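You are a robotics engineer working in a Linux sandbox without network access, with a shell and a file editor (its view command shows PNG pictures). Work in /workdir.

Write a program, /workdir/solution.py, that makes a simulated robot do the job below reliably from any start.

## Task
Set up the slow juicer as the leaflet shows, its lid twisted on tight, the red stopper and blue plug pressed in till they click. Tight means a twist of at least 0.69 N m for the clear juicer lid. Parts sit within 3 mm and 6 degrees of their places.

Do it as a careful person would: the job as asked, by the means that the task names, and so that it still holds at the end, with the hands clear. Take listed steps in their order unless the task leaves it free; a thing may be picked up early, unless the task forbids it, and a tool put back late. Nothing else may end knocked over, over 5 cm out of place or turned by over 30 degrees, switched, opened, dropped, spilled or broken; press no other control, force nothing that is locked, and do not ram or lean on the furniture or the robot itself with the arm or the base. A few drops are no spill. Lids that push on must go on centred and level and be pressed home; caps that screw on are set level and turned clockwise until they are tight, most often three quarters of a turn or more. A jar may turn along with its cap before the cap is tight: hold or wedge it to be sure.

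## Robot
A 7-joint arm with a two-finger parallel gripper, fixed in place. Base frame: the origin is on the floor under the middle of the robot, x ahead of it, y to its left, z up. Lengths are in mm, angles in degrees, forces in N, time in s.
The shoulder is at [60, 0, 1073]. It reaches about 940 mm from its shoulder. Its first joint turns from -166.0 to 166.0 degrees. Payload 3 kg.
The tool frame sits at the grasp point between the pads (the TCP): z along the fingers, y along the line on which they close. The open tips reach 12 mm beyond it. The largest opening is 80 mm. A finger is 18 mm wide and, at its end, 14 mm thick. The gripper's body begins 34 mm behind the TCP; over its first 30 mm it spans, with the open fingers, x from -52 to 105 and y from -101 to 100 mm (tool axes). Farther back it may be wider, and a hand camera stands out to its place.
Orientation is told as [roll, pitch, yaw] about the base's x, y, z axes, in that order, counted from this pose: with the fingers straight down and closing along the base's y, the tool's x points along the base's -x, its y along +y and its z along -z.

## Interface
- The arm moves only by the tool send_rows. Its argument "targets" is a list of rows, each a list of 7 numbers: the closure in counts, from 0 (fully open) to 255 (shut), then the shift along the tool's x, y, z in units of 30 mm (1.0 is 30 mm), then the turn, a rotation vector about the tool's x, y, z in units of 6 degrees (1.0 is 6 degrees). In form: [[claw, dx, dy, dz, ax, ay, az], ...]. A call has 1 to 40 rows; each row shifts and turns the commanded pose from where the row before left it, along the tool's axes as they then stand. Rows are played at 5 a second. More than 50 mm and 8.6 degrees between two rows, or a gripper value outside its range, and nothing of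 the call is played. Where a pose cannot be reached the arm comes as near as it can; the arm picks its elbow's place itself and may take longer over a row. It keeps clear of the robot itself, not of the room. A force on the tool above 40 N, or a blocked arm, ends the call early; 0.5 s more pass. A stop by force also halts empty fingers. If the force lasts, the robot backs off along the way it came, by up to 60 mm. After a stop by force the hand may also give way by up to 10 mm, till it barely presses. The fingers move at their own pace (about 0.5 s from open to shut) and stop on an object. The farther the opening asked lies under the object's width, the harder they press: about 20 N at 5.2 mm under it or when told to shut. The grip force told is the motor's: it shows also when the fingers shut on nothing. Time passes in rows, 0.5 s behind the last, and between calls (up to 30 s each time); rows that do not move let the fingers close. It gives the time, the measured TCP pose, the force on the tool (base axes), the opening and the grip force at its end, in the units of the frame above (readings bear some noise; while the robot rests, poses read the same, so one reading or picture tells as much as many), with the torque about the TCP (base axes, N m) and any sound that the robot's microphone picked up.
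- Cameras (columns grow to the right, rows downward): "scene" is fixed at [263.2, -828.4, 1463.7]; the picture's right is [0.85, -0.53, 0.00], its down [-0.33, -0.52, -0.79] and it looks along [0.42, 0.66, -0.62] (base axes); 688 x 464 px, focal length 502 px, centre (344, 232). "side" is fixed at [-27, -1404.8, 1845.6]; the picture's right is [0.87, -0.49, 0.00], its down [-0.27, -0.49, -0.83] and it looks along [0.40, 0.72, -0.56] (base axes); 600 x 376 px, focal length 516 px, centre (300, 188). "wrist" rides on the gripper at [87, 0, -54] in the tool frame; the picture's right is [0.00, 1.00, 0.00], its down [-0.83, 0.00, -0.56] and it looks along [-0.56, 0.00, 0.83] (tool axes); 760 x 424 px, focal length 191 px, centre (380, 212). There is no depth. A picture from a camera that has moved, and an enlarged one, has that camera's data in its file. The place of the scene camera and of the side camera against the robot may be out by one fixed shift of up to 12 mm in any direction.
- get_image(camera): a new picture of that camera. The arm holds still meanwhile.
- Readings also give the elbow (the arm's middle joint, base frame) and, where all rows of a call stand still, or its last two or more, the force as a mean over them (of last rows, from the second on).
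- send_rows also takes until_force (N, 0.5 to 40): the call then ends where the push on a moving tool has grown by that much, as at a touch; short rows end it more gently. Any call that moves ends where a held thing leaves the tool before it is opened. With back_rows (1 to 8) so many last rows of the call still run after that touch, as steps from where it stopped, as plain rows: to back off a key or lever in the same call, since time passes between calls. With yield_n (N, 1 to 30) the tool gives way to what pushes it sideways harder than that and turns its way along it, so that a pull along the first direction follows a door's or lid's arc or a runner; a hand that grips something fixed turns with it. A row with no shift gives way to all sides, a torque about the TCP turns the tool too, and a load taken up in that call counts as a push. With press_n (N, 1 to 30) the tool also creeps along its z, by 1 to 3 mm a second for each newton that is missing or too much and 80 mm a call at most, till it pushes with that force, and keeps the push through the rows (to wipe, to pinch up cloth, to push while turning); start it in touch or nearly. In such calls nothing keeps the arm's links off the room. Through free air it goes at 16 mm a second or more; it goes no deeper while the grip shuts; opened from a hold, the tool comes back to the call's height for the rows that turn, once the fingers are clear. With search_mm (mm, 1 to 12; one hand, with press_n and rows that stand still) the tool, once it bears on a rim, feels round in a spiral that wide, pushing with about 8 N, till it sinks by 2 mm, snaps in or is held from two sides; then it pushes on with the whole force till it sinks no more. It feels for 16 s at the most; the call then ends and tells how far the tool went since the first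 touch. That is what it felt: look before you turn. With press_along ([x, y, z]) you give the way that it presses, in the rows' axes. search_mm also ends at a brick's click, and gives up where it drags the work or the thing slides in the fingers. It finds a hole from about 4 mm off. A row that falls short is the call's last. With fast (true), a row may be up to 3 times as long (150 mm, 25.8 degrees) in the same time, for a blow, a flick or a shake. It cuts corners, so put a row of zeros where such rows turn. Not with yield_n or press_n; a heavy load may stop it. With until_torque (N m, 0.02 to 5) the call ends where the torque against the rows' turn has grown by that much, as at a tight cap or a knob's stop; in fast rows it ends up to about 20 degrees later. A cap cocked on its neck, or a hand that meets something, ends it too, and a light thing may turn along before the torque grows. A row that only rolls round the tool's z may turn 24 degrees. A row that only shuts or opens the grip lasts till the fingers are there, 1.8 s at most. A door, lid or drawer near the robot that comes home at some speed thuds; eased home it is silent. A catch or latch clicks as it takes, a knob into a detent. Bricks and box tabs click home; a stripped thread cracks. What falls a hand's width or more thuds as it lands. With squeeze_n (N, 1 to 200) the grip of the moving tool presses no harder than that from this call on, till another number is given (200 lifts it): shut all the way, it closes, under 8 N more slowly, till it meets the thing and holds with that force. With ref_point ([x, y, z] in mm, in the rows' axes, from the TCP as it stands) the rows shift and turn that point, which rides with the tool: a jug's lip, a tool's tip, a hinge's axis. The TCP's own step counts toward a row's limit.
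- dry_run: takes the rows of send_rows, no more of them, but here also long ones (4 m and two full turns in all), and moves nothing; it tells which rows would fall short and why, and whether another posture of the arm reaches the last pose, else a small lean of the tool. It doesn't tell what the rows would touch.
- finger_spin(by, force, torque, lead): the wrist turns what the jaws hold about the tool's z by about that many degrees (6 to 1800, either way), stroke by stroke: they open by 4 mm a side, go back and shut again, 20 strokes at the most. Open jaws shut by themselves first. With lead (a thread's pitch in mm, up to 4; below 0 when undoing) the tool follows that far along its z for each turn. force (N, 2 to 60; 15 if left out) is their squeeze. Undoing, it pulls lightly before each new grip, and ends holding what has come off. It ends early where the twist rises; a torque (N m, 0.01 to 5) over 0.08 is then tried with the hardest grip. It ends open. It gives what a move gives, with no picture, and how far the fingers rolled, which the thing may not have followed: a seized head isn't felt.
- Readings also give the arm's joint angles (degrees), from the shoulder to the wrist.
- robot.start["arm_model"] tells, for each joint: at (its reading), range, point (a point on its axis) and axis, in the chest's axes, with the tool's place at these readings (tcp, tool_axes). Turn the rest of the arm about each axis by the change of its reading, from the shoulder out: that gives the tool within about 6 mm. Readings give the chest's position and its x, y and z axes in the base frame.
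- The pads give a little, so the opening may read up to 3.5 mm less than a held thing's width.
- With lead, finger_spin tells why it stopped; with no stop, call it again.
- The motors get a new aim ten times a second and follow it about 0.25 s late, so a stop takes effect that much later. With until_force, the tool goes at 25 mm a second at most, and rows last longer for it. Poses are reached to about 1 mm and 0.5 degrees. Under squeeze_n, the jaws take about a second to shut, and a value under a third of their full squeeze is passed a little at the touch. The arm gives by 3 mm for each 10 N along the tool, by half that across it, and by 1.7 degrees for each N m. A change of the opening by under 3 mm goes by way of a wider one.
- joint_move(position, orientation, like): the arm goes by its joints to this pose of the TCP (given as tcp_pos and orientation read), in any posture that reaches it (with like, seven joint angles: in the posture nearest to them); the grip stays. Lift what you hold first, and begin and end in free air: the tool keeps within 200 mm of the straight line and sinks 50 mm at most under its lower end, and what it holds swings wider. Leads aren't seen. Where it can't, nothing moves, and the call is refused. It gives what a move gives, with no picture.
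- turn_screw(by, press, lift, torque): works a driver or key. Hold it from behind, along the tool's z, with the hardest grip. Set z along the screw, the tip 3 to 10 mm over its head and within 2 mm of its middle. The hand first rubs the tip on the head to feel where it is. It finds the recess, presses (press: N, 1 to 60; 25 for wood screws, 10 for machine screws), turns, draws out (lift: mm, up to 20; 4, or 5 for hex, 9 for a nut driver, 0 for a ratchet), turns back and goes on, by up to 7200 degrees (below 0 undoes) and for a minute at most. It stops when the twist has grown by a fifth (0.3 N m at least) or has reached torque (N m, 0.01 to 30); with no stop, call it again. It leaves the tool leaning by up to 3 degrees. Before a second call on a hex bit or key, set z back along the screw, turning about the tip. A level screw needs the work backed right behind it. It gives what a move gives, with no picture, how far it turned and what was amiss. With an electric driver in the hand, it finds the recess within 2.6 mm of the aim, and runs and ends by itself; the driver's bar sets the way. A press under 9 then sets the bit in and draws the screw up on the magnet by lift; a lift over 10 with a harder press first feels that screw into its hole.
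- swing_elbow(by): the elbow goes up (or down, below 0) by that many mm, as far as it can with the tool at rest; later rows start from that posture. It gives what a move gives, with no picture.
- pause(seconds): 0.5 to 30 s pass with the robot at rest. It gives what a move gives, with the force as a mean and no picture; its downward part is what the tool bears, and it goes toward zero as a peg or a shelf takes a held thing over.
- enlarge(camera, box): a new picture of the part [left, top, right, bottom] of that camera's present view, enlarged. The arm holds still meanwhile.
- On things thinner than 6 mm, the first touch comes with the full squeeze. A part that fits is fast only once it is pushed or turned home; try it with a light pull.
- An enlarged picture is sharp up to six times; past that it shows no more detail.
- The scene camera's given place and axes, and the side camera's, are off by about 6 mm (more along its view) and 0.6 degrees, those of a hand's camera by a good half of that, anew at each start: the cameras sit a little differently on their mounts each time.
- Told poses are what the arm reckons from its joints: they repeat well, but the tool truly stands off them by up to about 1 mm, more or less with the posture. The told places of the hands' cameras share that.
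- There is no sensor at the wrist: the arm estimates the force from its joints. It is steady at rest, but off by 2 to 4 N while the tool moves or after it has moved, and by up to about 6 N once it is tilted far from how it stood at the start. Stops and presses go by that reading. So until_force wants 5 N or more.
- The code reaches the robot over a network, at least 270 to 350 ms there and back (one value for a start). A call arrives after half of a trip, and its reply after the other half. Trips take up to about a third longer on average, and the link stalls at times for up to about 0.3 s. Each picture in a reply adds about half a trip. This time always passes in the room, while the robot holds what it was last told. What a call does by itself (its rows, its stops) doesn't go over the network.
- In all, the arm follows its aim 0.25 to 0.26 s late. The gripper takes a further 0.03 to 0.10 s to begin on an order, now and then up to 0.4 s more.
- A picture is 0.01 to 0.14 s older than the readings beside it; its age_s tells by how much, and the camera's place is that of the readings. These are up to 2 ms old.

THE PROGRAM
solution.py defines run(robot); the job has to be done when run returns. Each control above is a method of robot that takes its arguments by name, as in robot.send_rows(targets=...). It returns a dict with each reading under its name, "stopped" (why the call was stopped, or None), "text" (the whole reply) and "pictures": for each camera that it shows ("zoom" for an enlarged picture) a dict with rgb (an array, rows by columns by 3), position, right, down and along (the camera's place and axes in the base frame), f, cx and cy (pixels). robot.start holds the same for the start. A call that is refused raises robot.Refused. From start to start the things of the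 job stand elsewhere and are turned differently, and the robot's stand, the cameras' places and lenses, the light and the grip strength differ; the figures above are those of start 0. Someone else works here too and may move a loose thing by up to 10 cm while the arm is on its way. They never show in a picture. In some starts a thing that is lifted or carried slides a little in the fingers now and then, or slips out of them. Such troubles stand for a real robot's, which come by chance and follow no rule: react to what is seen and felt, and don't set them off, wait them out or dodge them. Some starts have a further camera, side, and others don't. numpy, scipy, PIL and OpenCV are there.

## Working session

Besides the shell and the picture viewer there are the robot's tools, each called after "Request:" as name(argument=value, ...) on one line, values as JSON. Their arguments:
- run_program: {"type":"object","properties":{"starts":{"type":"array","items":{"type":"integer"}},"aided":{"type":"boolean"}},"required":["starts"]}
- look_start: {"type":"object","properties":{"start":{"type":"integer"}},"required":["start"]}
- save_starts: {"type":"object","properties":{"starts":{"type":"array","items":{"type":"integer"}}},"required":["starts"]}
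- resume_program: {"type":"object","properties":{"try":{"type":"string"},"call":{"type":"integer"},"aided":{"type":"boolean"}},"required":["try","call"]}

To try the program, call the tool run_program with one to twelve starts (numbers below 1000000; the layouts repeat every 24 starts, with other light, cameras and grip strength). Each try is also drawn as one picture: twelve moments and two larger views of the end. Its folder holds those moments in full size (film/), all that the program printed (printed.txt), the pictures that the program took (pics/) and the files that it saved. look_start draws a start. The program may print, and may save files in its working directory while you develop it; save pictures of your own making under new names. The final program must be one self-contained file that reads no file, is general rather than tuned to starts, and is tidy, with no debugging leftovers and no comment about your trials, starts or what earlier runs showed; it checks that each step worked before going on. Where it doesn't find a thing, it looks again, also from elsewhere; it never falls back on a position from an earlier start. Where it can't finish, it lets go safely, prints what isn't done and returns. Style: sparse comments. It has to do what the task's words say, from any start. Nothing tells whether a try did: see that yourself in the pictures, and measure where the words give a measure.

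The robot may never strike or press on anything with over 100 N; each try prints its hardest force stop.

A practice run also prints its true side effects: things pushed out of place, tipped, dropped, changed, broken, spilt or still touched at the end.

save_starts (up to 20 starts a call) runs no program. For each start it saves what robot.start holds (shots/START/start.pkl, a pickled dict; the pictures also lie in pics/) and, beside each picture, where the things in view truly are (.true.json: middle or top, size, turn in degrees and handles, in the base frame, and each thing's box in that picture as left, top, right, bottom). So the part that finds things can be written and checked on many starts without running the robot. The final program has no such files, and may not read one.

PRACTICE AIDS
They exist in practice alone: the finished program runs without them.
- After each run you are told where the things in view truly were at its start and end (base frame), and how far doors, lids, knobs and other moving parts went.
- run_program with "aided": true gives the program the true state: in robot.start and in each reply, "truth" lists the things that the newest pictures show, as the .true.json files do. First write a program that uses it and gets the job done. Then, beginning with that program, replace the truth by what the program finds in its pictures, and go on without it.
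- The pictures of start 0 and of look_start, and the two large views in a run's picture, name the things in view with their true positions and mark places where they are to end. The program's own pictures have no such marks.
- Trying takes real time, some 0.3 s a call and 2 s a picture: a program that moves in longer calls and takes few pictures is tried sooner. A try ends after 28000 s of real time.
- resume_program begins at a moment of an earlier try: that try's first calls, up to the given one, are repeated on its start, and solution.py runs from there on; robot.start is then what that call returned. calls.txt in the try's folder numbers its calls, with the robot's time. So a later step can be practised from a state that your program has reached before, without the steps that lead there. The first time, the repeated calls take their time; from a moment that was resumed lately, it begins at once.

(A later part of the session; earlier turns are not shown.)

```bash
cd /workdir/dev; sed -n 520,560p h_job.py; cat g_plan.py
```

```text
        dbg("MOVE", move.name, move.final, move.cost, move.name and angle(move.hold.pose[:3, 2], -EZ), move.opening, "t", _N[0])  #D
        if not move.name:
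            self.lose(name, self.bench.parts[name][:3, 3])
            raise Trouble(f"the hand cannot get at the {name}")
        self.take(move)
        return self.put(move)

    def set_up(self):
        self.find_all(self.learn_bench() + self.survey())
        tries, reason = dict.fromkeys(PARTS, 0), None
        while self.loose:
            name = self.loose[0]
            tries[name] += 1
            if tries[name] > 12:
                raise Stuck(reason or f"the {name} does not go into its place")
            try:
                reason = None
                if self.work_on(name):
                    self.loose.remove(name)
            except (Trouble, self.robot.Refused) as trouble:
                reason = str(trouble)
                dbg("TROUBLE", trouble, "t", _N[0])  #D
                self.recover()
        self.overlook(0)


def run(robot):
    job = Job(robot)
    try:
        job.set_up()
        print("The juicer is set up." if job.lid_tight else "Not done: the lid did not get tight; all else is set up.")
    except (Stuck, Trouble, robot.Refused) as trouble:
        print(f"Stopped, as {trouble}. Not done: {', '.join(job.loose) or 'moving the hand clear'}.")
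# ---------------------------------------------------------------- grips and clearance

class Part:
    """How a part is held and where it goes.

    It is gripped at a radius where it is width wide; each grip is a height on the part and how far that point lies
    ahead of the TCP. It sits at seat in the frame of its host and first meets that entry mm higher. Its fits
    score about usual. A tight part is let go proud mm over its seat and then pressed home.
    """

    def __init__(self, radius, width, grips, host, seat, entry, usual, proud=0, clicks=False):
        self.radius, self.width, self.grips, self.usual = radius, width, grips, usual
        self.host, self.seat, self.entry, self.proud, self.clicks = host, shift(*seat), entry, proud, clicks


PARTS = {
    "juice beaker": Part(0, 57, ((47, 2), (47, 7)), "base", (-101, 0, 8), 4, 0.45),
    "pulp beaker": Part(0, 57, ((47, 2), (47, 7)), "base", (101, 0, 8), 4, 0.6),
    "sieve": Part(0, 59, ((24, 5), (24, 7.5), (24, 10)), "juice beaker", (0, 0, 40), 18, 0.65),
    "drum": Part(53, 4, ((44, 2), (50, 6.5)), "base", (0, 0, 80), 36, 0.47),
    "stopper": Part(0, 18, ((18, 5), (18, 7), (18, 9.5), (21, 7)), "drum", (-88, 0, 34), 8, 0.6, 4, True),
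    "plug": Part(0, 24, ((18, 5), (18, 7), (18, 9.5), (21, 7)), "drum", (86, 0, 34), 8, 0.6, 4, True),
    "seal": Part(0, 34, ((10, 4), (10, 6), (10, 8), (10, 10)), "base", (0, 0, 86), 50, 0.6, 12),
    "wiper": Part(47.2, 5.3, ((59, 4.5), (59, 7.5)), "drum", (0, 0, 6), 50, 0.6),
    "strainer": Part(41.8, 3.8, ((71, 6.5), (71, 9)), "drum", (0, 0, 6), 64, 0.58),
    "auger": Part(0, 24, ((77, 2), (77, 7)), "base", (0, 0, 98), 64, 0.48),
    "lid": Part(0, 48, ((82, 2), (82, 7)), "drum", (0, 0, 48.3), 48, 0.4),
    "hopper": Part(43.9, 4, ((37, 6.5), (37, 9), (39, 9)), "lid", (0, 0, 82), 14, 0.52),
    "pusher": Part(0, 26, ((68, 2), (68, 7)), "hopper", (0, 0, -20), 62, 0.55),
    "brush": Part(0, 12, ((66, 2), (66, 6), (66, 9), (61, 11.2), (59, 13.2)), "base", (68, -54, 8), 26, 0.45),
}
SPINS = np.array([turn(EZ, a) for a in range(0, 360, 10)])
LEANS = (0, 10, 20, 32, 45, 60, 80, 100, 125, 150, 180)
ODD_LEANS = (5, 15, 26, 38, 52, 66, 72, 85, 90, 95, 104, 108, 112, 116, 120, 133, 141, 160, 170)


def hand_boxes(opening, shut=80):
    """Corners of the hand's boxes on its +y side: the finger on its way to shut, then body, camera and wrist."""
    y, inner = opening / 2, min(opening, shut) / 2
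    return np.array([[(-9, inner, -7), (9, y + 14, 12)], [(-10, inner, -21), (10, y + 20, -7)],
                     [(-11, inner, -34), (11, y + 26, -21)], [(-24, 0, -60), (24, 101, -34)],
                     [(-32, 0, -130), (32, 103, -60)], [(73, 0, -85), (110, 17, -36)],
                     [(-54, 0, -100), (90, 17, -52)], [(-48, 0, -290), (48, 48, -130)]], float)


def hand_shape(opening):
    return Shape(*(Block(None, low * [1, side, 1], high * [1, side, 1])
                   for low, high in hand_boxes(opening)[:4] for side in (-1, 1)), step=30)


def box_corners(box, poses):
    corners = np.array([(x, side * y, z) for x in box[:, 0] for y in box[:, 1] for z in box[:, 2] for side in (-1, 1)])
    return corners @ poses[:, :3, :3].transpose(0, 2, 1) + poses[:, None, :3, 3]


def near(points, spots, reach):
    low, high = spots.reshape(-1, 3).min(0) - reach, spots.reshape(-1, 3).max(0) + reach
    return points[((points > low) & (points < high)).all(1)]


def box_gaps(boxes, poses, points, reach=26):
    """For each pose and box, the distance to the nearest point, up to reach; the boxes are mirrored in y."""
    gaps, back = np.full((len(poses), len(boxes)), float(reach)), inv(poses).astype(np.float32)
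    for k, box in enumerate(boxes.astype(np.float32)):
        close = near(points, box_corners(box, poses), reach).astype(np.float32)
        if len(close):
            local = back[:, :3, :3] @ close.T + back[:, :3, 3:]
            local[:, 1] = np.abs(local[:, 1])
            local -= np.clip(local, box[0, :, None], box[1, :, None])
            gaps[:, k] = np.minimum(np.sqrt(np.einsum("nip,nip->np", local, local).min(1)), reach)
    return gaps


class Room:
    """The free space round the things on the bench, the named part left out."""

    def __init__(self, bench, name=None):
        self.bench = bench
        things = bench.things([name]) + [(LEAFLET, bench.leaflet)]
        points = np.vstack([apply(pose, shape.cloud) for shape, pose in things])
        cells = np.round(points / 3.5).astype(int) @ [1, 10 ** 3, 10 ** 6]
        self.points = points[np.unique(cells, return_index=True)[1]]

    def headroom(self, points):
        """Distance of points from the board, the table, and the leaflet with its stand."""
        x, y, z = np.moveaxis(self.bench.local(points), -1, 0)
        board = np.max([np.abs(x) - 420, np.abs(y + 60) - 170, z], axis=0)
        u, v, w = np.moveaxis(apply(inv(self.bench.leaflet), points), -1, 0)
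        leaflet = np.max([np.abs(u) - 210, 0.5 * w - 0.866 * v, w - 260], axis=0) - 6
        return np.min([board, z + BOARD - TABLE, leaflet], axis=0)

    def gaps(self, tools, opening, shut=80):
        """Clearance of each of the hand's boxes, and of the arm behind it, for each tool pose."""
        boxes = hand_boxes(opening, shut)
        corners = np.stack([box_corners(box, tools) for box in boxes], 1)
        hand = np.minimum(box_gaps(boxes, tools, self.points), self.headroom(corners).min(2))
        wrist, elbow = posture(tools)[4:]
        links = wrist[:, None] + np.array([0, 0.2, 0.4, 0.6])[:, None] * (elbow - wrist)[:, None]
        arm, points = self.headroom(links).min(1), near(self.points, links, 110)[::4]
        if len(points):
            arm = np.minimum(arm, norm(links[:, :, None] - points).min((1, 2)))
        return np.c_[hand, arm - 70]

    def spins(self, shape, goal, final):
        """The spins in which a part may stand at a goal: those of its symmetry, or all that leave it free."""
        if final or not shape.marks:
            return range(0, len(SPINS), shape.period // 10 or 1)
        close = near(self.points, goal[:3, 3], shape.size + 50)
        return [k for k, spin in enumerate(SPINS) if (shape.distance(apply(inv(goal @ spin), close)) > 12).all()]

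    def cost(self, tools, width, opening, offsets):
        """The cost of working at each tool pose, passing through the offsets (base axes) from it."""
        path = np.repeat(tools[:, None], offsets.shape[1], 1)
        path[..., :3, 3] += offsets
        effort = strain(path).max(1)
        lean = np.degrees(np.arccos(np.clip(-tools[:, 2, 2], -1, 1)))
        cost = np.where((effort < 1) & (lean < 84), 3 * effort ** 2 + 6 * effort ** 6 + (lean / 45) ** 2, np.inf)
        alive = np.flatnonzero(cost < np.inf)
        if len(alive):
            gaps = self.gaps(path[alive].reshape(-1, 4, 4), opening, width)
            gaps = gaps.reshape(len(alive), offsets.shape[1], -1).min(1)
            crowding = 2 * np.exp(-gaps / [2, 3, 3, 6, 8, 8, 8, 10, 15]).sum(1) + 6 * np.exp(-gaps[:, 3:] / 2).sum(1)
            cost[alive] += np.where((gaps > [0.6, 1, 1, 1, 1, 1.5, 1.5, 3, 5]).all(1), crowding, np.inf)
        return cost


def ways_in(tools):
    """Offsets that the hand passes when it comes along its fingers and leaves upward."""
    return np.stack([-back * tools[:, :3, 2] + up * EZ for back, up in ((0, 0), (22, 0), (45, 0), (0, 35), (45, 60))], 1)


class Hold:
    """A tool pose in a part's frame, the part's width between the fingers, and how poor a grip that is."""

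    def __init__(self, pose, width, cost=0.0):
        self.pose, self.width, self.cost = pose, width, cost


@functools.cache
def holds(name):
    """The ways to hold a part, best first; leans between the usual ones are a last resort."""
    part, shape, found = PARTS[name], SHAPES[name], []
    for flip in (0, 180) if part.radius else (0,):
        for lean in sorted({wrap(side * a) for a in (*LEANS, *ODD_LEANS) for side in (1, -1)}, key=abs):
            for height, depth in part.grips:
                pose = shift(0, part.radius, height) @ DOWN @ turn(EZ, flip) @ turn(EY, lean) @ shift(z=-depth)
                gaps = box_gaps(hand_boxes(part.width + 8), pose[None], shape.cloud)[0]
                end_on = name == "brush" and angle(apply(pose, MOUNT[:3, 3]) - height * EZ, EZ) < 30
                if gaps[0] > 0.4 and gaps[1:3].min() > 1 and gaps[3:].min() > 4:
                    cost = min(abs(lean) / 25, 3) + 0.3 * (depth - part.grips[0][1]) + 4 * end_on
                    found.append(Hold(pose, part.width, cost + 10 * (abs(lean) in ODD_LEANS)))
    for side, depth in ((90, 5), (-90, 5), (90, 8), (-90, 8)) if part.clicks else ():
        found.append(Hold(shift(*shape.middle) @ turn(EX, side) @ shift(z=-depth), shape.height, 4 + 0.3 * depth))
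    return sorted(found, key=lambda hold: hold.cost)


class Move:
    """A part, a hold on it, the opening to come with, and the pose in which it is to be let go."""

    def __init__(self, cost=np.inf, name=None, hold=None, opening=80, goal=None, final=False):
        self.cost, self.name, self.hold, self.opening, self.goal, self.final = cost, name, hold, opening, goal, final

    def plus(self, cost):
        return Move(self.cost + cost, self.name, self.hold, self.opening, self.goal, self.final)


def cheapest(*moves):
    return min(moves, key=lambda move: move.cost)


def seat_of(bench, name):
    part = PARTS[name]
    return (bench.base if part.host == "base" else bench.parts[part.host]) @ part.seat


def drop_costs(room, name, hold, goal, final):
    """The cost of letting a part go at the goal, for each spin of the hold about the part's axis."""
    part = PARTS[name]
    drops = moved(goal, final * max(part.proud - 4, 0) * EZ) @ SPINS @ hold.pose
    if final and part.clicks and apply(hold.pose, [(-9, 0, 12), (9, 0, 12)])[:, 2].min() < 8:
        return np.full(len(SPINS), np.inf)
    rise = np.tile([0, 0, part.entry * final + 15], (len(drops), 1, 1))
    return room.cost(drops, hold.width, hold.width + 8, np.concatenate([ways_in(drops), rise], 1))


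def plan_move(bench, name, goals=None):
    """The best single move of a part to its seat, or else to one of the goals."""
    room, final, best = Room(bench, name), goals is None, Move()
    shape = SHAPES[name]
    goals = [(goal, room.spins(shape, goal, final)) for goal in ([seat_of(bench, name)] if final else goals)]
    for hold in holds(name):
        if hold.cost > best.cost:
            break
        picks, openings = bench.parts[name] @ SPINS @ hold.pose, (min(hold.width + 18, 80), hold.width + 8)
        taking = hold.cost + np.array([room.cost(picks, hold.width, opening, ways_in(picks)) + 1.5 * k
                                       for k, opening in enumerate(openings)])
        if shape.marks:
            taking[:, box_gaps(hand_boxes(openings[0]), SPINS @ hold.pose, shape.marks.cloud).min(1) < 0.4] = np.inf
        for failed in bench.failed.get(name, ()):
            taking += 4 * (np.einsum("nij,ij->n", picks[:, :3, :3], failed[:3, :3]) > 2.85)
        for goal, spins in goals:
            if taking.min() >= best.cost:
                break
            leaving = drop_costs(room, name, hold, goal, final)
            for k in spins:
                total = taking + np.roll(leaving, -k)
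                wide, spin = np.unravel_index(total.argmin(), total.shape)
                best = cheapest(best, Move(total[wide, spin], name, Hold(SPINS[spin] @ hold.pose, hold.width),
                                           openings[wide], goal @ SPINS[k], final))
    return best


def plan_drop(bench, name, hold, goals=None):
    """The best way to let go of a part that is in the hand: at its seat, or else at one of the goals."""
    room, final, best = Room(bench, name), goals is None, Move()
    for goal in [seat_of(bench, name)] if final else goals:
        costs = drop_costs(room, name, hold, goal, final)
        for k in room.spins(SHAPES[name], goal, final):
            best = cheapest(best, Move(costs[k], name, hold, 80, goal @ SPINS[k], final))
    return best


def open_spots(bench, name):
    """Two roomy, level places where a part can be stood; the brush, which cannot stand, lies there."""
    radius = SHAPES[name].size if name == "brush" else SHAPES[name].core.radius
    spots = apply(bench.base, [(x, y, 0) for x in range(-500, 501, 20) for y in range(-220, 201, 20)])
    rim = spots[:, None] + ring(radius + 12, 12)
    level, reach = bench.ground(rim), norm((spots - SHOULDER)[:, :2])
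    room = Room(bench, name)
    space = np.array([norm(room.points[::3, :2] - spot[:2]).min() for spot in spots]) - radius
    worth = np.minimum(space, 110) - 0.03 * norm(spots - bench.parts[name][:3, 3])
    worth -= 0.4 * np.maximum(np.abs(reach - 570) - 110, 0)
    worth -= 1000 * ((np.ptp(level, axis=1) > 0) | (room.headroom(spots + 40 * EZ) < 30)) + 500 * (space < 20)
    first = worth.argmax()
    second = np.where(norm(spots - spots[first]) > 120, worth, -np.inf).argmax()
    chosen = (first, second) if worth[second] > -300 else (first,)
    poses = [frame(bench.base[:3, :3], (*spots[k, :2], level[k, 0])) for k in chosen]
    return laid_down(name, poses, (-100, -130, -70)) if name == "brush" else poses


def laid_down(name, spots, ways=(-80, 0, 80)):
    """Poses of a part lying on its side at the spots, its top turned so many degrees from outward."""
    shape, poses = SHAPES[name], []
    for spot in spots:
        for way in ways:
            pose = turn(EZ, heading(spot[:3, 3] - SHOULDER) + way) @ turn(EY, shape.lying) @ shift(*-shape.middle)
            poses.append(moved(pose, spot[:3, 3] - apply(pose, shape.hull)[:, 2].min() * EZ))
    return poses


def plan_aside(bench, name, movable, depth=2):
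    """The first move toward standing a part in the open, if need be after turning it or clearing its neighbours."""
    spots = open_spots(bench, name)
    best = plan_move(bench, name, spots).plus(12 * (name == "brush"))
    if best.cost > 22 and bench.parts[name][2, 2] < 0.5 and name != "brush":
        best = cheapest(best, plan_move(bench, name, laid_down(name, spots)).plus(12))
    for other in movable if depth and best.cost > 8 else ():
        apart = norm((bench.parts[other] - bench.parts[name])[:2, 3]) - SHAPES[other].core.radius
        if other != name and apart < 115 and SHAPES[other].height > 35:
            rest = [n for n in movable if n != other]
            after = plan_aside(bench.changed({other: None}), name, rest, depth - 1).cost + 3
            if after < best.cost:
                best = cheapest(best, plan_aside(bench, other, [n for n in rest if n != name], 0).plus(after))
    return best


def plan_next(bench, name, loose):
    """The next move toward seating a part."""
    movable = [n for n in loose if n in bench.parts]
    if name in ("juice beaker", "pulp beaker", "drum"):
        future = bench.changed({name: seat_of(bench, name)})
        for later in movable:
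            if later not in (name, "brush") and norm((bench.parts[later] - future.parts[name])[:2, 3]) < 170:
                then = plan_aside(future, later, [n for n in movable if n != name]).cost
                if then > 8:
                    now = plan_aside(bench, later, movable)
                    if now.cost + 3 < then or 20 < now.cost < np.inf:
                        return now
    best = plan_move(bench, name)
    if best.cost < 7:
        return best
    ideal = plan_move(bench.changed({name: open_spots(bench, name)[0]}), name).cost
    if best.cost > ideal + 5:
        best = cheapest(best, plan_aside(bench, name, movable).plus(ideal + 4))
    return best


def within_reach(tool, least_bend=-15):
    """The pose, drawn toward or away from the shoulder until the arm holds it with ease."""
    for _ in range(40):
        stretch, _, bend, _, _, _ = posture(tool)
        if 280 < stretch < 706 and bend > least_bend:
            break
        tool = moved(tool, (-8 if stretch >= 706 else 8) * unit((tool[:3, 3] - SHOULDER) * [1, 1, 0]))
    return tool


def plan_route(start, goal, room, opening, load=None):
    """Poses that rise, cross above everything and sink to the goal; load is a held shape and its pose in the hand."""
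    best, level = None, max(start[2, 3], goal[2, 3])
    for height in level + np.arange(0, 300, 25):
        a, b = (within_reach(moved(p, (height - p[2, 3]) * EZ)) if height > p[2, 3] else p for p in (start, goal))
        crossing, least_bend = np.array([a, *between(a, b)]), min(22, posture(a)[2], posture(b)[2]) - 2
        crossing[1:-1] = np.reshape([within_reach(p, least_bend) for p in crossing[1:-1]], (-1, 4, 4))
        gap = room.gaps(crossing, opening).min()
        if load:
            shape, pose = load
            low, high = shape.hull.min(0), shape.hull.max(0)
            box = np.array([[low * [1, 0, 1], high]])
            carried = crossing @ pose
            gap = min(gap, box_gaps(box, carried, room.points).min(),
                      min(room.headroom(apply(p, shape.hull)).min() for p in carried))
        if best is None or gap > best[0] + 3:
            best = gap, crossing
        if gap > 25:
            break
    path = [start]
    for pose in [*best[1], goal]:
        if norm(pose[:3, 3] - path[-1][:3, 3]) > 0.01 or turn_between(pose, path[-1]) > 0.01:
            path += between(path[-1], pose, 45.0, 8.4)
    return path[1:]
```

```bash
cd /workdir/dev; cat a_geom.py c_models.py f_arm.py
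```

```text
"""Sets up the slow juicer: finds each part with the hand camera, fits it, and checks its seat."""
import contextlib
import functools

import cv2
import numpy as np
from scipy.spatial import ConvexHull
from scipy.spatial.transform import Rotation

EX, EY, EZ = np.eye(3)
TABLE, BOARD = 750.0, 762.0


# ---------------------------------------------------------------- geometry

def norm(v):
    return np.linalg.norm(v, axis=-1)


def unit(v):
    v = np.asarray(v, float)
    return v / np.maximum(norm(v), 1e-9)[..., None]


def frame(rot=None, pos=(0, 0, 0)):
    pose = np.eye(4)
    if rot is not None:
        pose[:3, :3] = rot
    pose[:3, 3] = pos
    return pose


def shift(x=0.0, y=0.0, z=0.0):
    return frame(None, (x, y, z))


def turn(axis, degrees):
    return frame(Rotation.from_rotvec(unit(axis) * np.radians(degrees)).as_matrix())


def inv(pose):
    return np.linalg.inv(pose)


def apply(pose, points):
    return np.asarray(points, float) @ pose[:3, :3].T + pose[:3, 3]


def moved(pose, offset):
    return shift(*offset) @ pose


def twisted(pose, twist, pivot):
    """The pose after a shift twist[:3] and a turn twist[3:] (radians) about a point."""
    rot = Rotation.from_rotvec(twist[3:]).as_matrix()
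    return frame(rot, pivot + twist[:3] - rot @ pivot) @ pose


def swing(a, b):
    """The shortest turn that takes direction a to direction b."""
    axis = np.cross(a, b)
    return turn(axis if norm(axis) > 1e-9 else EX, angle(a, b))


def angle(a, b):
    return float(np.degrees(np.arccos(np.clip(unit(a) @ unit(b), -1, 1))))


def turn_between(a, b):
    return float(np.degrees(Rotation.from_matrix(a[:3, :3].T @ b[:3, :3]).magnitude()))


def heading(v):
    return float(np.degrees(np.arctan2(v[1], v[0])))


def wrap(degrees, period=360):
    return (degrees + period / 2) % period - period / 2


def ring(radius, count, z=0.0):
    a = (np.arange(count) + 0.5) * 2 * np.pi / count
    return np.c_[radius * np.cos(a), radius * np.sin(a), np.full(count, z)]


# ---------------------------------------------------------------- the parts

def tube(colour, inner, outer, low, high, at=(0, 0)):
    return Lathe(colour, [(inner, low), (outer, low), (outer, high), (inner, high)], at)


def beaker(colour):
    return Shape(Lathe(colour, [(0, 0), (25.8, 0), (29, 58), (26, 58), (23, 4.2), (0, 4.2)]))


def plug(colour, stem, head):
    return Shape(Lathe(colour, [(0, 0), (stem - 1.4, 0), (stem, 1.4), (stem, 8), (head, 8), (head, 22),
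                                (head - 2, 24), (0, 24)], blunt=(2, 3)))


def plate_outline(x, y, r, z):
    corners = [(x - r, y - r), (r - x, y - r), (r - x, r - y), (x - r, r - y)]
    path = [(cx + r * np.cos(a), cy + r * np.sin(a), z) for k, (cx, cy) in enumerate(corners)
            for a in np.radians(np.linspace(90 * k, 90 * k + 90, 7))]
    return Wire(path + path[:1])


def strut(colour, degrees):
    return Block(colour, (45, -4, 6), (49.5, 4, 54), turn(EZ, degrees), sharp=True)


SHAPES = {
    "juice beaker": beaker("clear"),
    "pulp beaker": beaker("black"),
    "sieve": Shape(tube("green", 21.9, 29.5, 18, 28),
                   Lathe("steel", [(0, 0), (17, 0), (24.3, 18), (22, 18), (15, 3), (0, 3)], blunt=(2, 3))),
    "drum": Shape(Lathe("smoke", [(10, 0.5), (55, 0.5), (55, 56), (52, 56), (51, 55), (51, 6), (10, 6)], blunt=(0, 3)),
                  marks=(Block("black", (-102, -10, 18), (-54, 10, 34)), tube("black", 5.4, 9, 34, 42, (-88, 0)),
                         Block("grey", (54, -17, 16), (102, 17, 34)), tube("grey", 8.7, 12.5, 34, 42, (86, 0))),
                  period=360),
    "stopper": plug("red", 4.9, 9),
    "plug": plug("blue", 7.8, 12),
    "seal": Shape(Lathe("yellow", [(11, 0), (16, 0), (17, 0.9), (17, 11), (16, 12), (11, 12), (9.9, 11), (9.9, 0.9)],
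                        blunt=(0, 1))),
    "wiper": Shape(tube("white", 44.5, 49.8, 0, 6),
                   Lathe("white", [(44.5, 54), (49.8, 54), (49.8, 64), (45.4, 64), (44.5, 63)], blunt=(3,)),
                   marks=(strut("white", 0), strut("red", 90), strut("white", 180), strut("red", 270)), period=180),
    "strainer": Shape(tube("black", 39.9, 43.7, 60, 76), tube("black", 17.8, 32.9, 0, 4.3),
                      Lathe("gold", [(30.2, 4.3), (32.8, 4.3), (42.9, 60), (40, 60)], blunt=(1, 2, 3))),
    "auger": Shape(Lathe("brown", [(0, 0), (23.4, 0), (27, 44), (12, 64), (12, 84), (10, 86), (0, 86)])),
    "lid": Shape(tube("black", 55.6, 59.4, 0, 14),
                 Lathe("smoke", [(51, 14), (55, 14), (55, 46.2), (24, 46.2), (24, 95.2), (23, 96), (21, 96), (21, 42.5),
                                 (51, 42.5)], blunt=(0, 1, 5, 8))),
    "hopper": Shape(Lathe("red", [(24.5, 0), (28.2, 0), (28.2, 16.8), (45.9, 30), (45.9, 42), (41.9, 42), (41.9, 30),
                                  (26.5, 18), (22, 18), (21, 17), (21, 14), (24.5, 14)], blunt=(8,))),
    "pusher": Shape(Lathe("black", [(0, 0), (19.8, 0), (20, 38.5), (25, 38.5), (25, 43.2), (13, 43.2), (13, 75),
                                    (10, 78), (0, 78)]), lying=82),
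    "brush": Shape(Lathe("orange", [(0, 0), (3.6, 0), (4.5, 1), (4.5, 44), (6, 50), (6, 76), (3, 82), (0, 82)],
                         blunt=(2, 3, 4, 5)),
                   Lathe(None, [(0, 85), (7.8, 85), (7.8, 113), (0, 113)], blunt=(1, 2)), step=2),
}
BASE = Shape(Lathe("black", [(0, 79), (61.2, 79), (61.2, 88.5), (57.8, 88.5), (55.8, 86.4), (55.8, 80), (0, 80)]),
             Lathe("red", [(0, 6), (66.2, 6), (66.2, 46), (62, 79), (0, 79)], blunt=(2, 3)),
             Lathe("black", [(0, 80), (9.5, 80), (9.5, 95), (8, 96.5), (0, 96.5)]),
             Lathe("steel", [(0, 96.5), (6.6, 96.5), (6.6, 113), (4.4, 116), (0, 116)], blunt=(1,)),
             Lathe("steel", [(0, 80), (3.8, 80), (3.8, 85.5), (0, 85.5)], (0, 32)),
             tube("black", 27, 30, 6, 12, (-101, 0)), tube("black", 27, 30, 6, 12, (101, 0)),
             tube("black", 6.4, 8.5, 6, 34, (68, -54)),
             plate_outline(137.5, 67.5, 25, 6), period=360)
BRUSH_STAND = shift(70, -160, 0)
HOLDERS = Shape(tube("wood", 6.4, 8.8, 0, 22, (70, -160)), tube("wood", 8.5, 12, 0, 9, (12, -124)),
                tube("wood", 5.5, 9, 0, 9, (14, -187)))
LEAFLET = Shape(Block("white", (-210, 0, 0), (210, 2, 297), turn(EX, -30), sharp=True), period=360, step=10)


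# ---------------------------------------------------------------- the arm

DOWN = frame(np.diag([-1.0, 1.0, -1.0]))
MOUNT = frame(np.array([[0, 1, 0], [-0.8272, 0, -0.5619], [-0.5619, 0, 0.8272]]).T, (87, 0, -53))
SHOULDER = np.array([60.0, 0.0, 1073.0])
UPPER_ARM, FOREARM, WRIST_OFFSET, WRIST_TO_TCP = 326.6, 392.8, 88.0, 207.0


def posture(tools):
    """Stretch (mm), the three wrist angles, and wrist and elbow places for tool poses, with the elbow up."""
    z = tools[..., :3, 2]
    hub = tools[..., :3, 3] - WRIST_TO_TCP * z - SHOULDER
    forearm = unit(hub * [1, 1, 0])
    level = np.cross(EZ, forearm)
    for _ in range(8):
        hinge, along = unit(np.cross(forearm, z)), (forearm * z).sum(-1, keepdims=True)
        side = np.where(((hinge * level).sum(-1, keepdims=True) < -0.3) & (along > 0.87), -1, 1)
        link = side * unit(forearm - along * z)
        wrist = hub - WRIST_OFFSET * link
        stretch, out = norm(wrist), unit(wrist * [1, 1, 0])
        cos = (stretch ** 2 + FOREARM ** 2 - UPPER_ARM ** 2) / (2 * stretch * FOREARM)
        pitch = (np.arcsin(wrist[..., 2] / stretch) - np.arccos(np.clip(cos, -1, 1)))[..., None]
        forearm = unit(forearm + out * np.cos(pitch - 0.2116) + EZ * np.sin(pitch - 0.2116))
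    hinge, level = side * unit(np.cross(forearm, z)), np.cross(EZ, out)
    roll = np.degrees(np.arctan2((np.cross(level, hinge) * forearm).sum(-1), (level * hinge).sum(-1)))
    bend = side[..., 0] * np.degrees(np.arccos(np.clip((forearm * z).sum(-1), -1, 1)))
    spin = np.degrees(np.arctan2((link * tools[..., :3, 1]).sum(-1), -(link * tools[..., :3, 0]).sum(-1)))
    elbow = wrist - FOREARM * (out * np.cos(pitch) + EZ * np.sin(pitch))
    return stretch, roll, bend, wrap(spin + 45) - 45, wrist + SHOULDER, elbow + SHOULDER


def strain(tools):
    """0 for an easy posture, 1 at the limit of what the arm does well."""
    stretch, roll, bend, spin, _, _ = posture(tools)
    return np.max([(stretch - 660) / 56, (330 - stretch) / 80, (np.abs(roll) - 60) / 50,
                   np.maximum((40 - bend) / 55, 0) ** 0.6, (np.abs(spin + 45) - 120) / 34], axis=0)


def aimed(position, yaw, lean=(0, 0)):
    """A tool pose: fingers down, turned by yaw, then their tips swung toward lean (x, y in degrees)."""
    tip = Rotation.from_rotvec(np.radians([lean[1], -lean[0], 0])).as_matrix()
    return frame(tip @ (turn(EZ, yaw) @ DOWN)[:3, :3], position)


def attitude(tool):
    """Yaw, counted on the side that the wrist can turn through, and lean of a tool pose."""
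    z = tool[:3, 2]
    upright = swing(z, -EZ) @ tool
    outward = heading(tool[:3, 3] - SHOULDER)
    _, roll, _, spin, _, _ = posture(tool)
    near = outward - spin - roll * 0.85
    return near + wrap(heading(-upright[:3, 0]) - near), unit(z[:2]) * angle(z, -EZ)


def between(a, b, step=40.0, degrees=8.0):
    """Poses along the straight way from a to b, without a."""
    (yaw_a, lean_a), (yaw_b, lean_b) = attitude(a), attitude(b)
    if turn_between(a, b) < 20:
        yaw_b = yaw_a + wrap(yaw_b - yaw_a)
    yawed, leaned = abs(yaw_b - yaw_a), norm(lean_b - lean_a)
    skew = np.sin(np.radians(max(norm(lean_a), norm(lean_b))))
    swept = np.sqrt(yawed ** 2 + leaned ** 2 + 2 * skew * yawed * leaned)
    count = int(max(1, np.ceil(norm(b[:3, 3] - a[:3, 3]) / step), np.ceil(swept / degrees)))
    return [aimed(a[:3, 3] + s * (b[:3, 3] - a[:3, 3]), yaw_a + s * (yaw_b - yaw_a), lean_a + s * (lean_b - lean_a))
            for s in np.arange(1, count + 1) / count]


class Arm:
    def __init__(self, robot):
        self.robot, self.claw, self.mount, self.heard = robot, 0.0, MOUNT, ""
        self.note(robot.start)

    def note(self, reply):
        """Takes over the readings of a reply; False if something stopped the call."""
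        self.reply = reply
        dbg_reply(self, reply)  #D
        self.tool = frame(Rotation.from_euler("xyz", reply["orientation"], degrees=True).as_matrix(),
                          reply["tcp_pos"]) @ DOWN
        self.force, self.width = np.array(reply["ft_force"]), reply["grip_width"]
        self.heard += str(reply.get("heard") or "")
        return not reply["stopped"]

    def play(self, steps, **options):
        """Plays steps (shift in mm and turn in degrees, tool axes) on from the commanded pose."""
        rows = [[self.claw, *map(float, np.divide(step, [30, 30, 30, 6, 6, 6]))] for step in steps]
        return self.note(self.robot.send_rows(targets=rows, **options))

    def follow(self, poses, **options):
        for first in range(0, len(poses), 40):
            steps = [inv(a) @ b for a, b in zip([self.tool, *poses[first:]], poses[first:first + 40])]
            if not self.play([[*s[:3, 3], *Rotation.from_matrix(s[:3, :3]).as_rotvec(degrees=True)] for s in steps],
                             **options):
                return False
        return True

    def go(self, goal, step=40.0, **options):
        return self.follow(between(self.tool, goal, step, min(8.0, step)), **options)

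    def nudge(self, offset, count=1):
        """Shifts the commanded pose (base axes), whether or not the tool has kept up with it."""
        return self.play([[*offset @ self.tool[:3, :3] / count, 0, 0, 0]] * count)

    def feel(self, goal, step, force, slack):
        """Moves until a touch, and on with more force if that came early; gives the mm still to go."""
        for limit in (force, force + 4):
            self.go(goal, step, until_force=limit)
            left = norm(goal[:3, 3] - self.tool[:3, 3])
            if left < slack:
                break
        return left

    def straighten(self):
        """Brings the arm back to its elbow-up posture with the tool where it is."""
        _, roll, bend, spin, wrist, elbow = posture(self.tool)
        joints, outward = self.reply["joint angles"], heading(wrist - SHOULDER)
        if abs(joints[4] - roll) > 70 or abs(joints[0] - outward) > 25:
            pitch = 90 - angle(elbow - SHOULDER, (wrist - SHOULDER) * [1, 1, 0])
            like = [outward, pitch - 14.6, 0, joints[3], float(roll), float(bend), float(spin)]
            with contextlib.suppress(self.robot.Refused):
                self.note(self.robot.joint_move(position=self.reply["tcp_pos"], orientation=self.reply["orientation"],
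                                                like=like))
        if norm(self.reply["elbow"] - elbow) > 70:
            with contextlib.suppress(self.robot.Refused):
                self.note(self.robot.swing_elbow(by=float(max(elbow[2] - self.reply["elbow"][2], 10))))

    def set_claw(self, opening):
        self.claw = float(np.clip(255 * (1 - opening / 80), 0, 255))

    def grip(self, opening, **options):
        self.set_claw(opening)
        self.follow([self.tool], **options)

    def look(self, points=None):
        """A picture from the hand camera, enlarged on the points."""
        box = [141, 0, 619, 267]
        if points is not None:
            q = apply(inv(self.tool @ self.mount), points)
            pixels = np.clip([380, 212] + 191 * q[:, :2] / np.maximum(q[:, 2:], 10), 0, [760, 424])
            zoom = np.clip((np.array([760, 424]) / (np.ptp(pixels, axis=0) + 8)).min(), 1, 6)
            half = np.array([380, 212]) / zoom
            middle = np.clip((pixels.min(0) + pixels.max(0)) / 2, half, [760, 424] - half)
            box = [int(round(v)) for v in (*middle - half, *middle + half)]
        return View(self.robot.enlarge(camera="wrist", box=box)["pictures"]["zoom"], self.tool, self.mount)
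```

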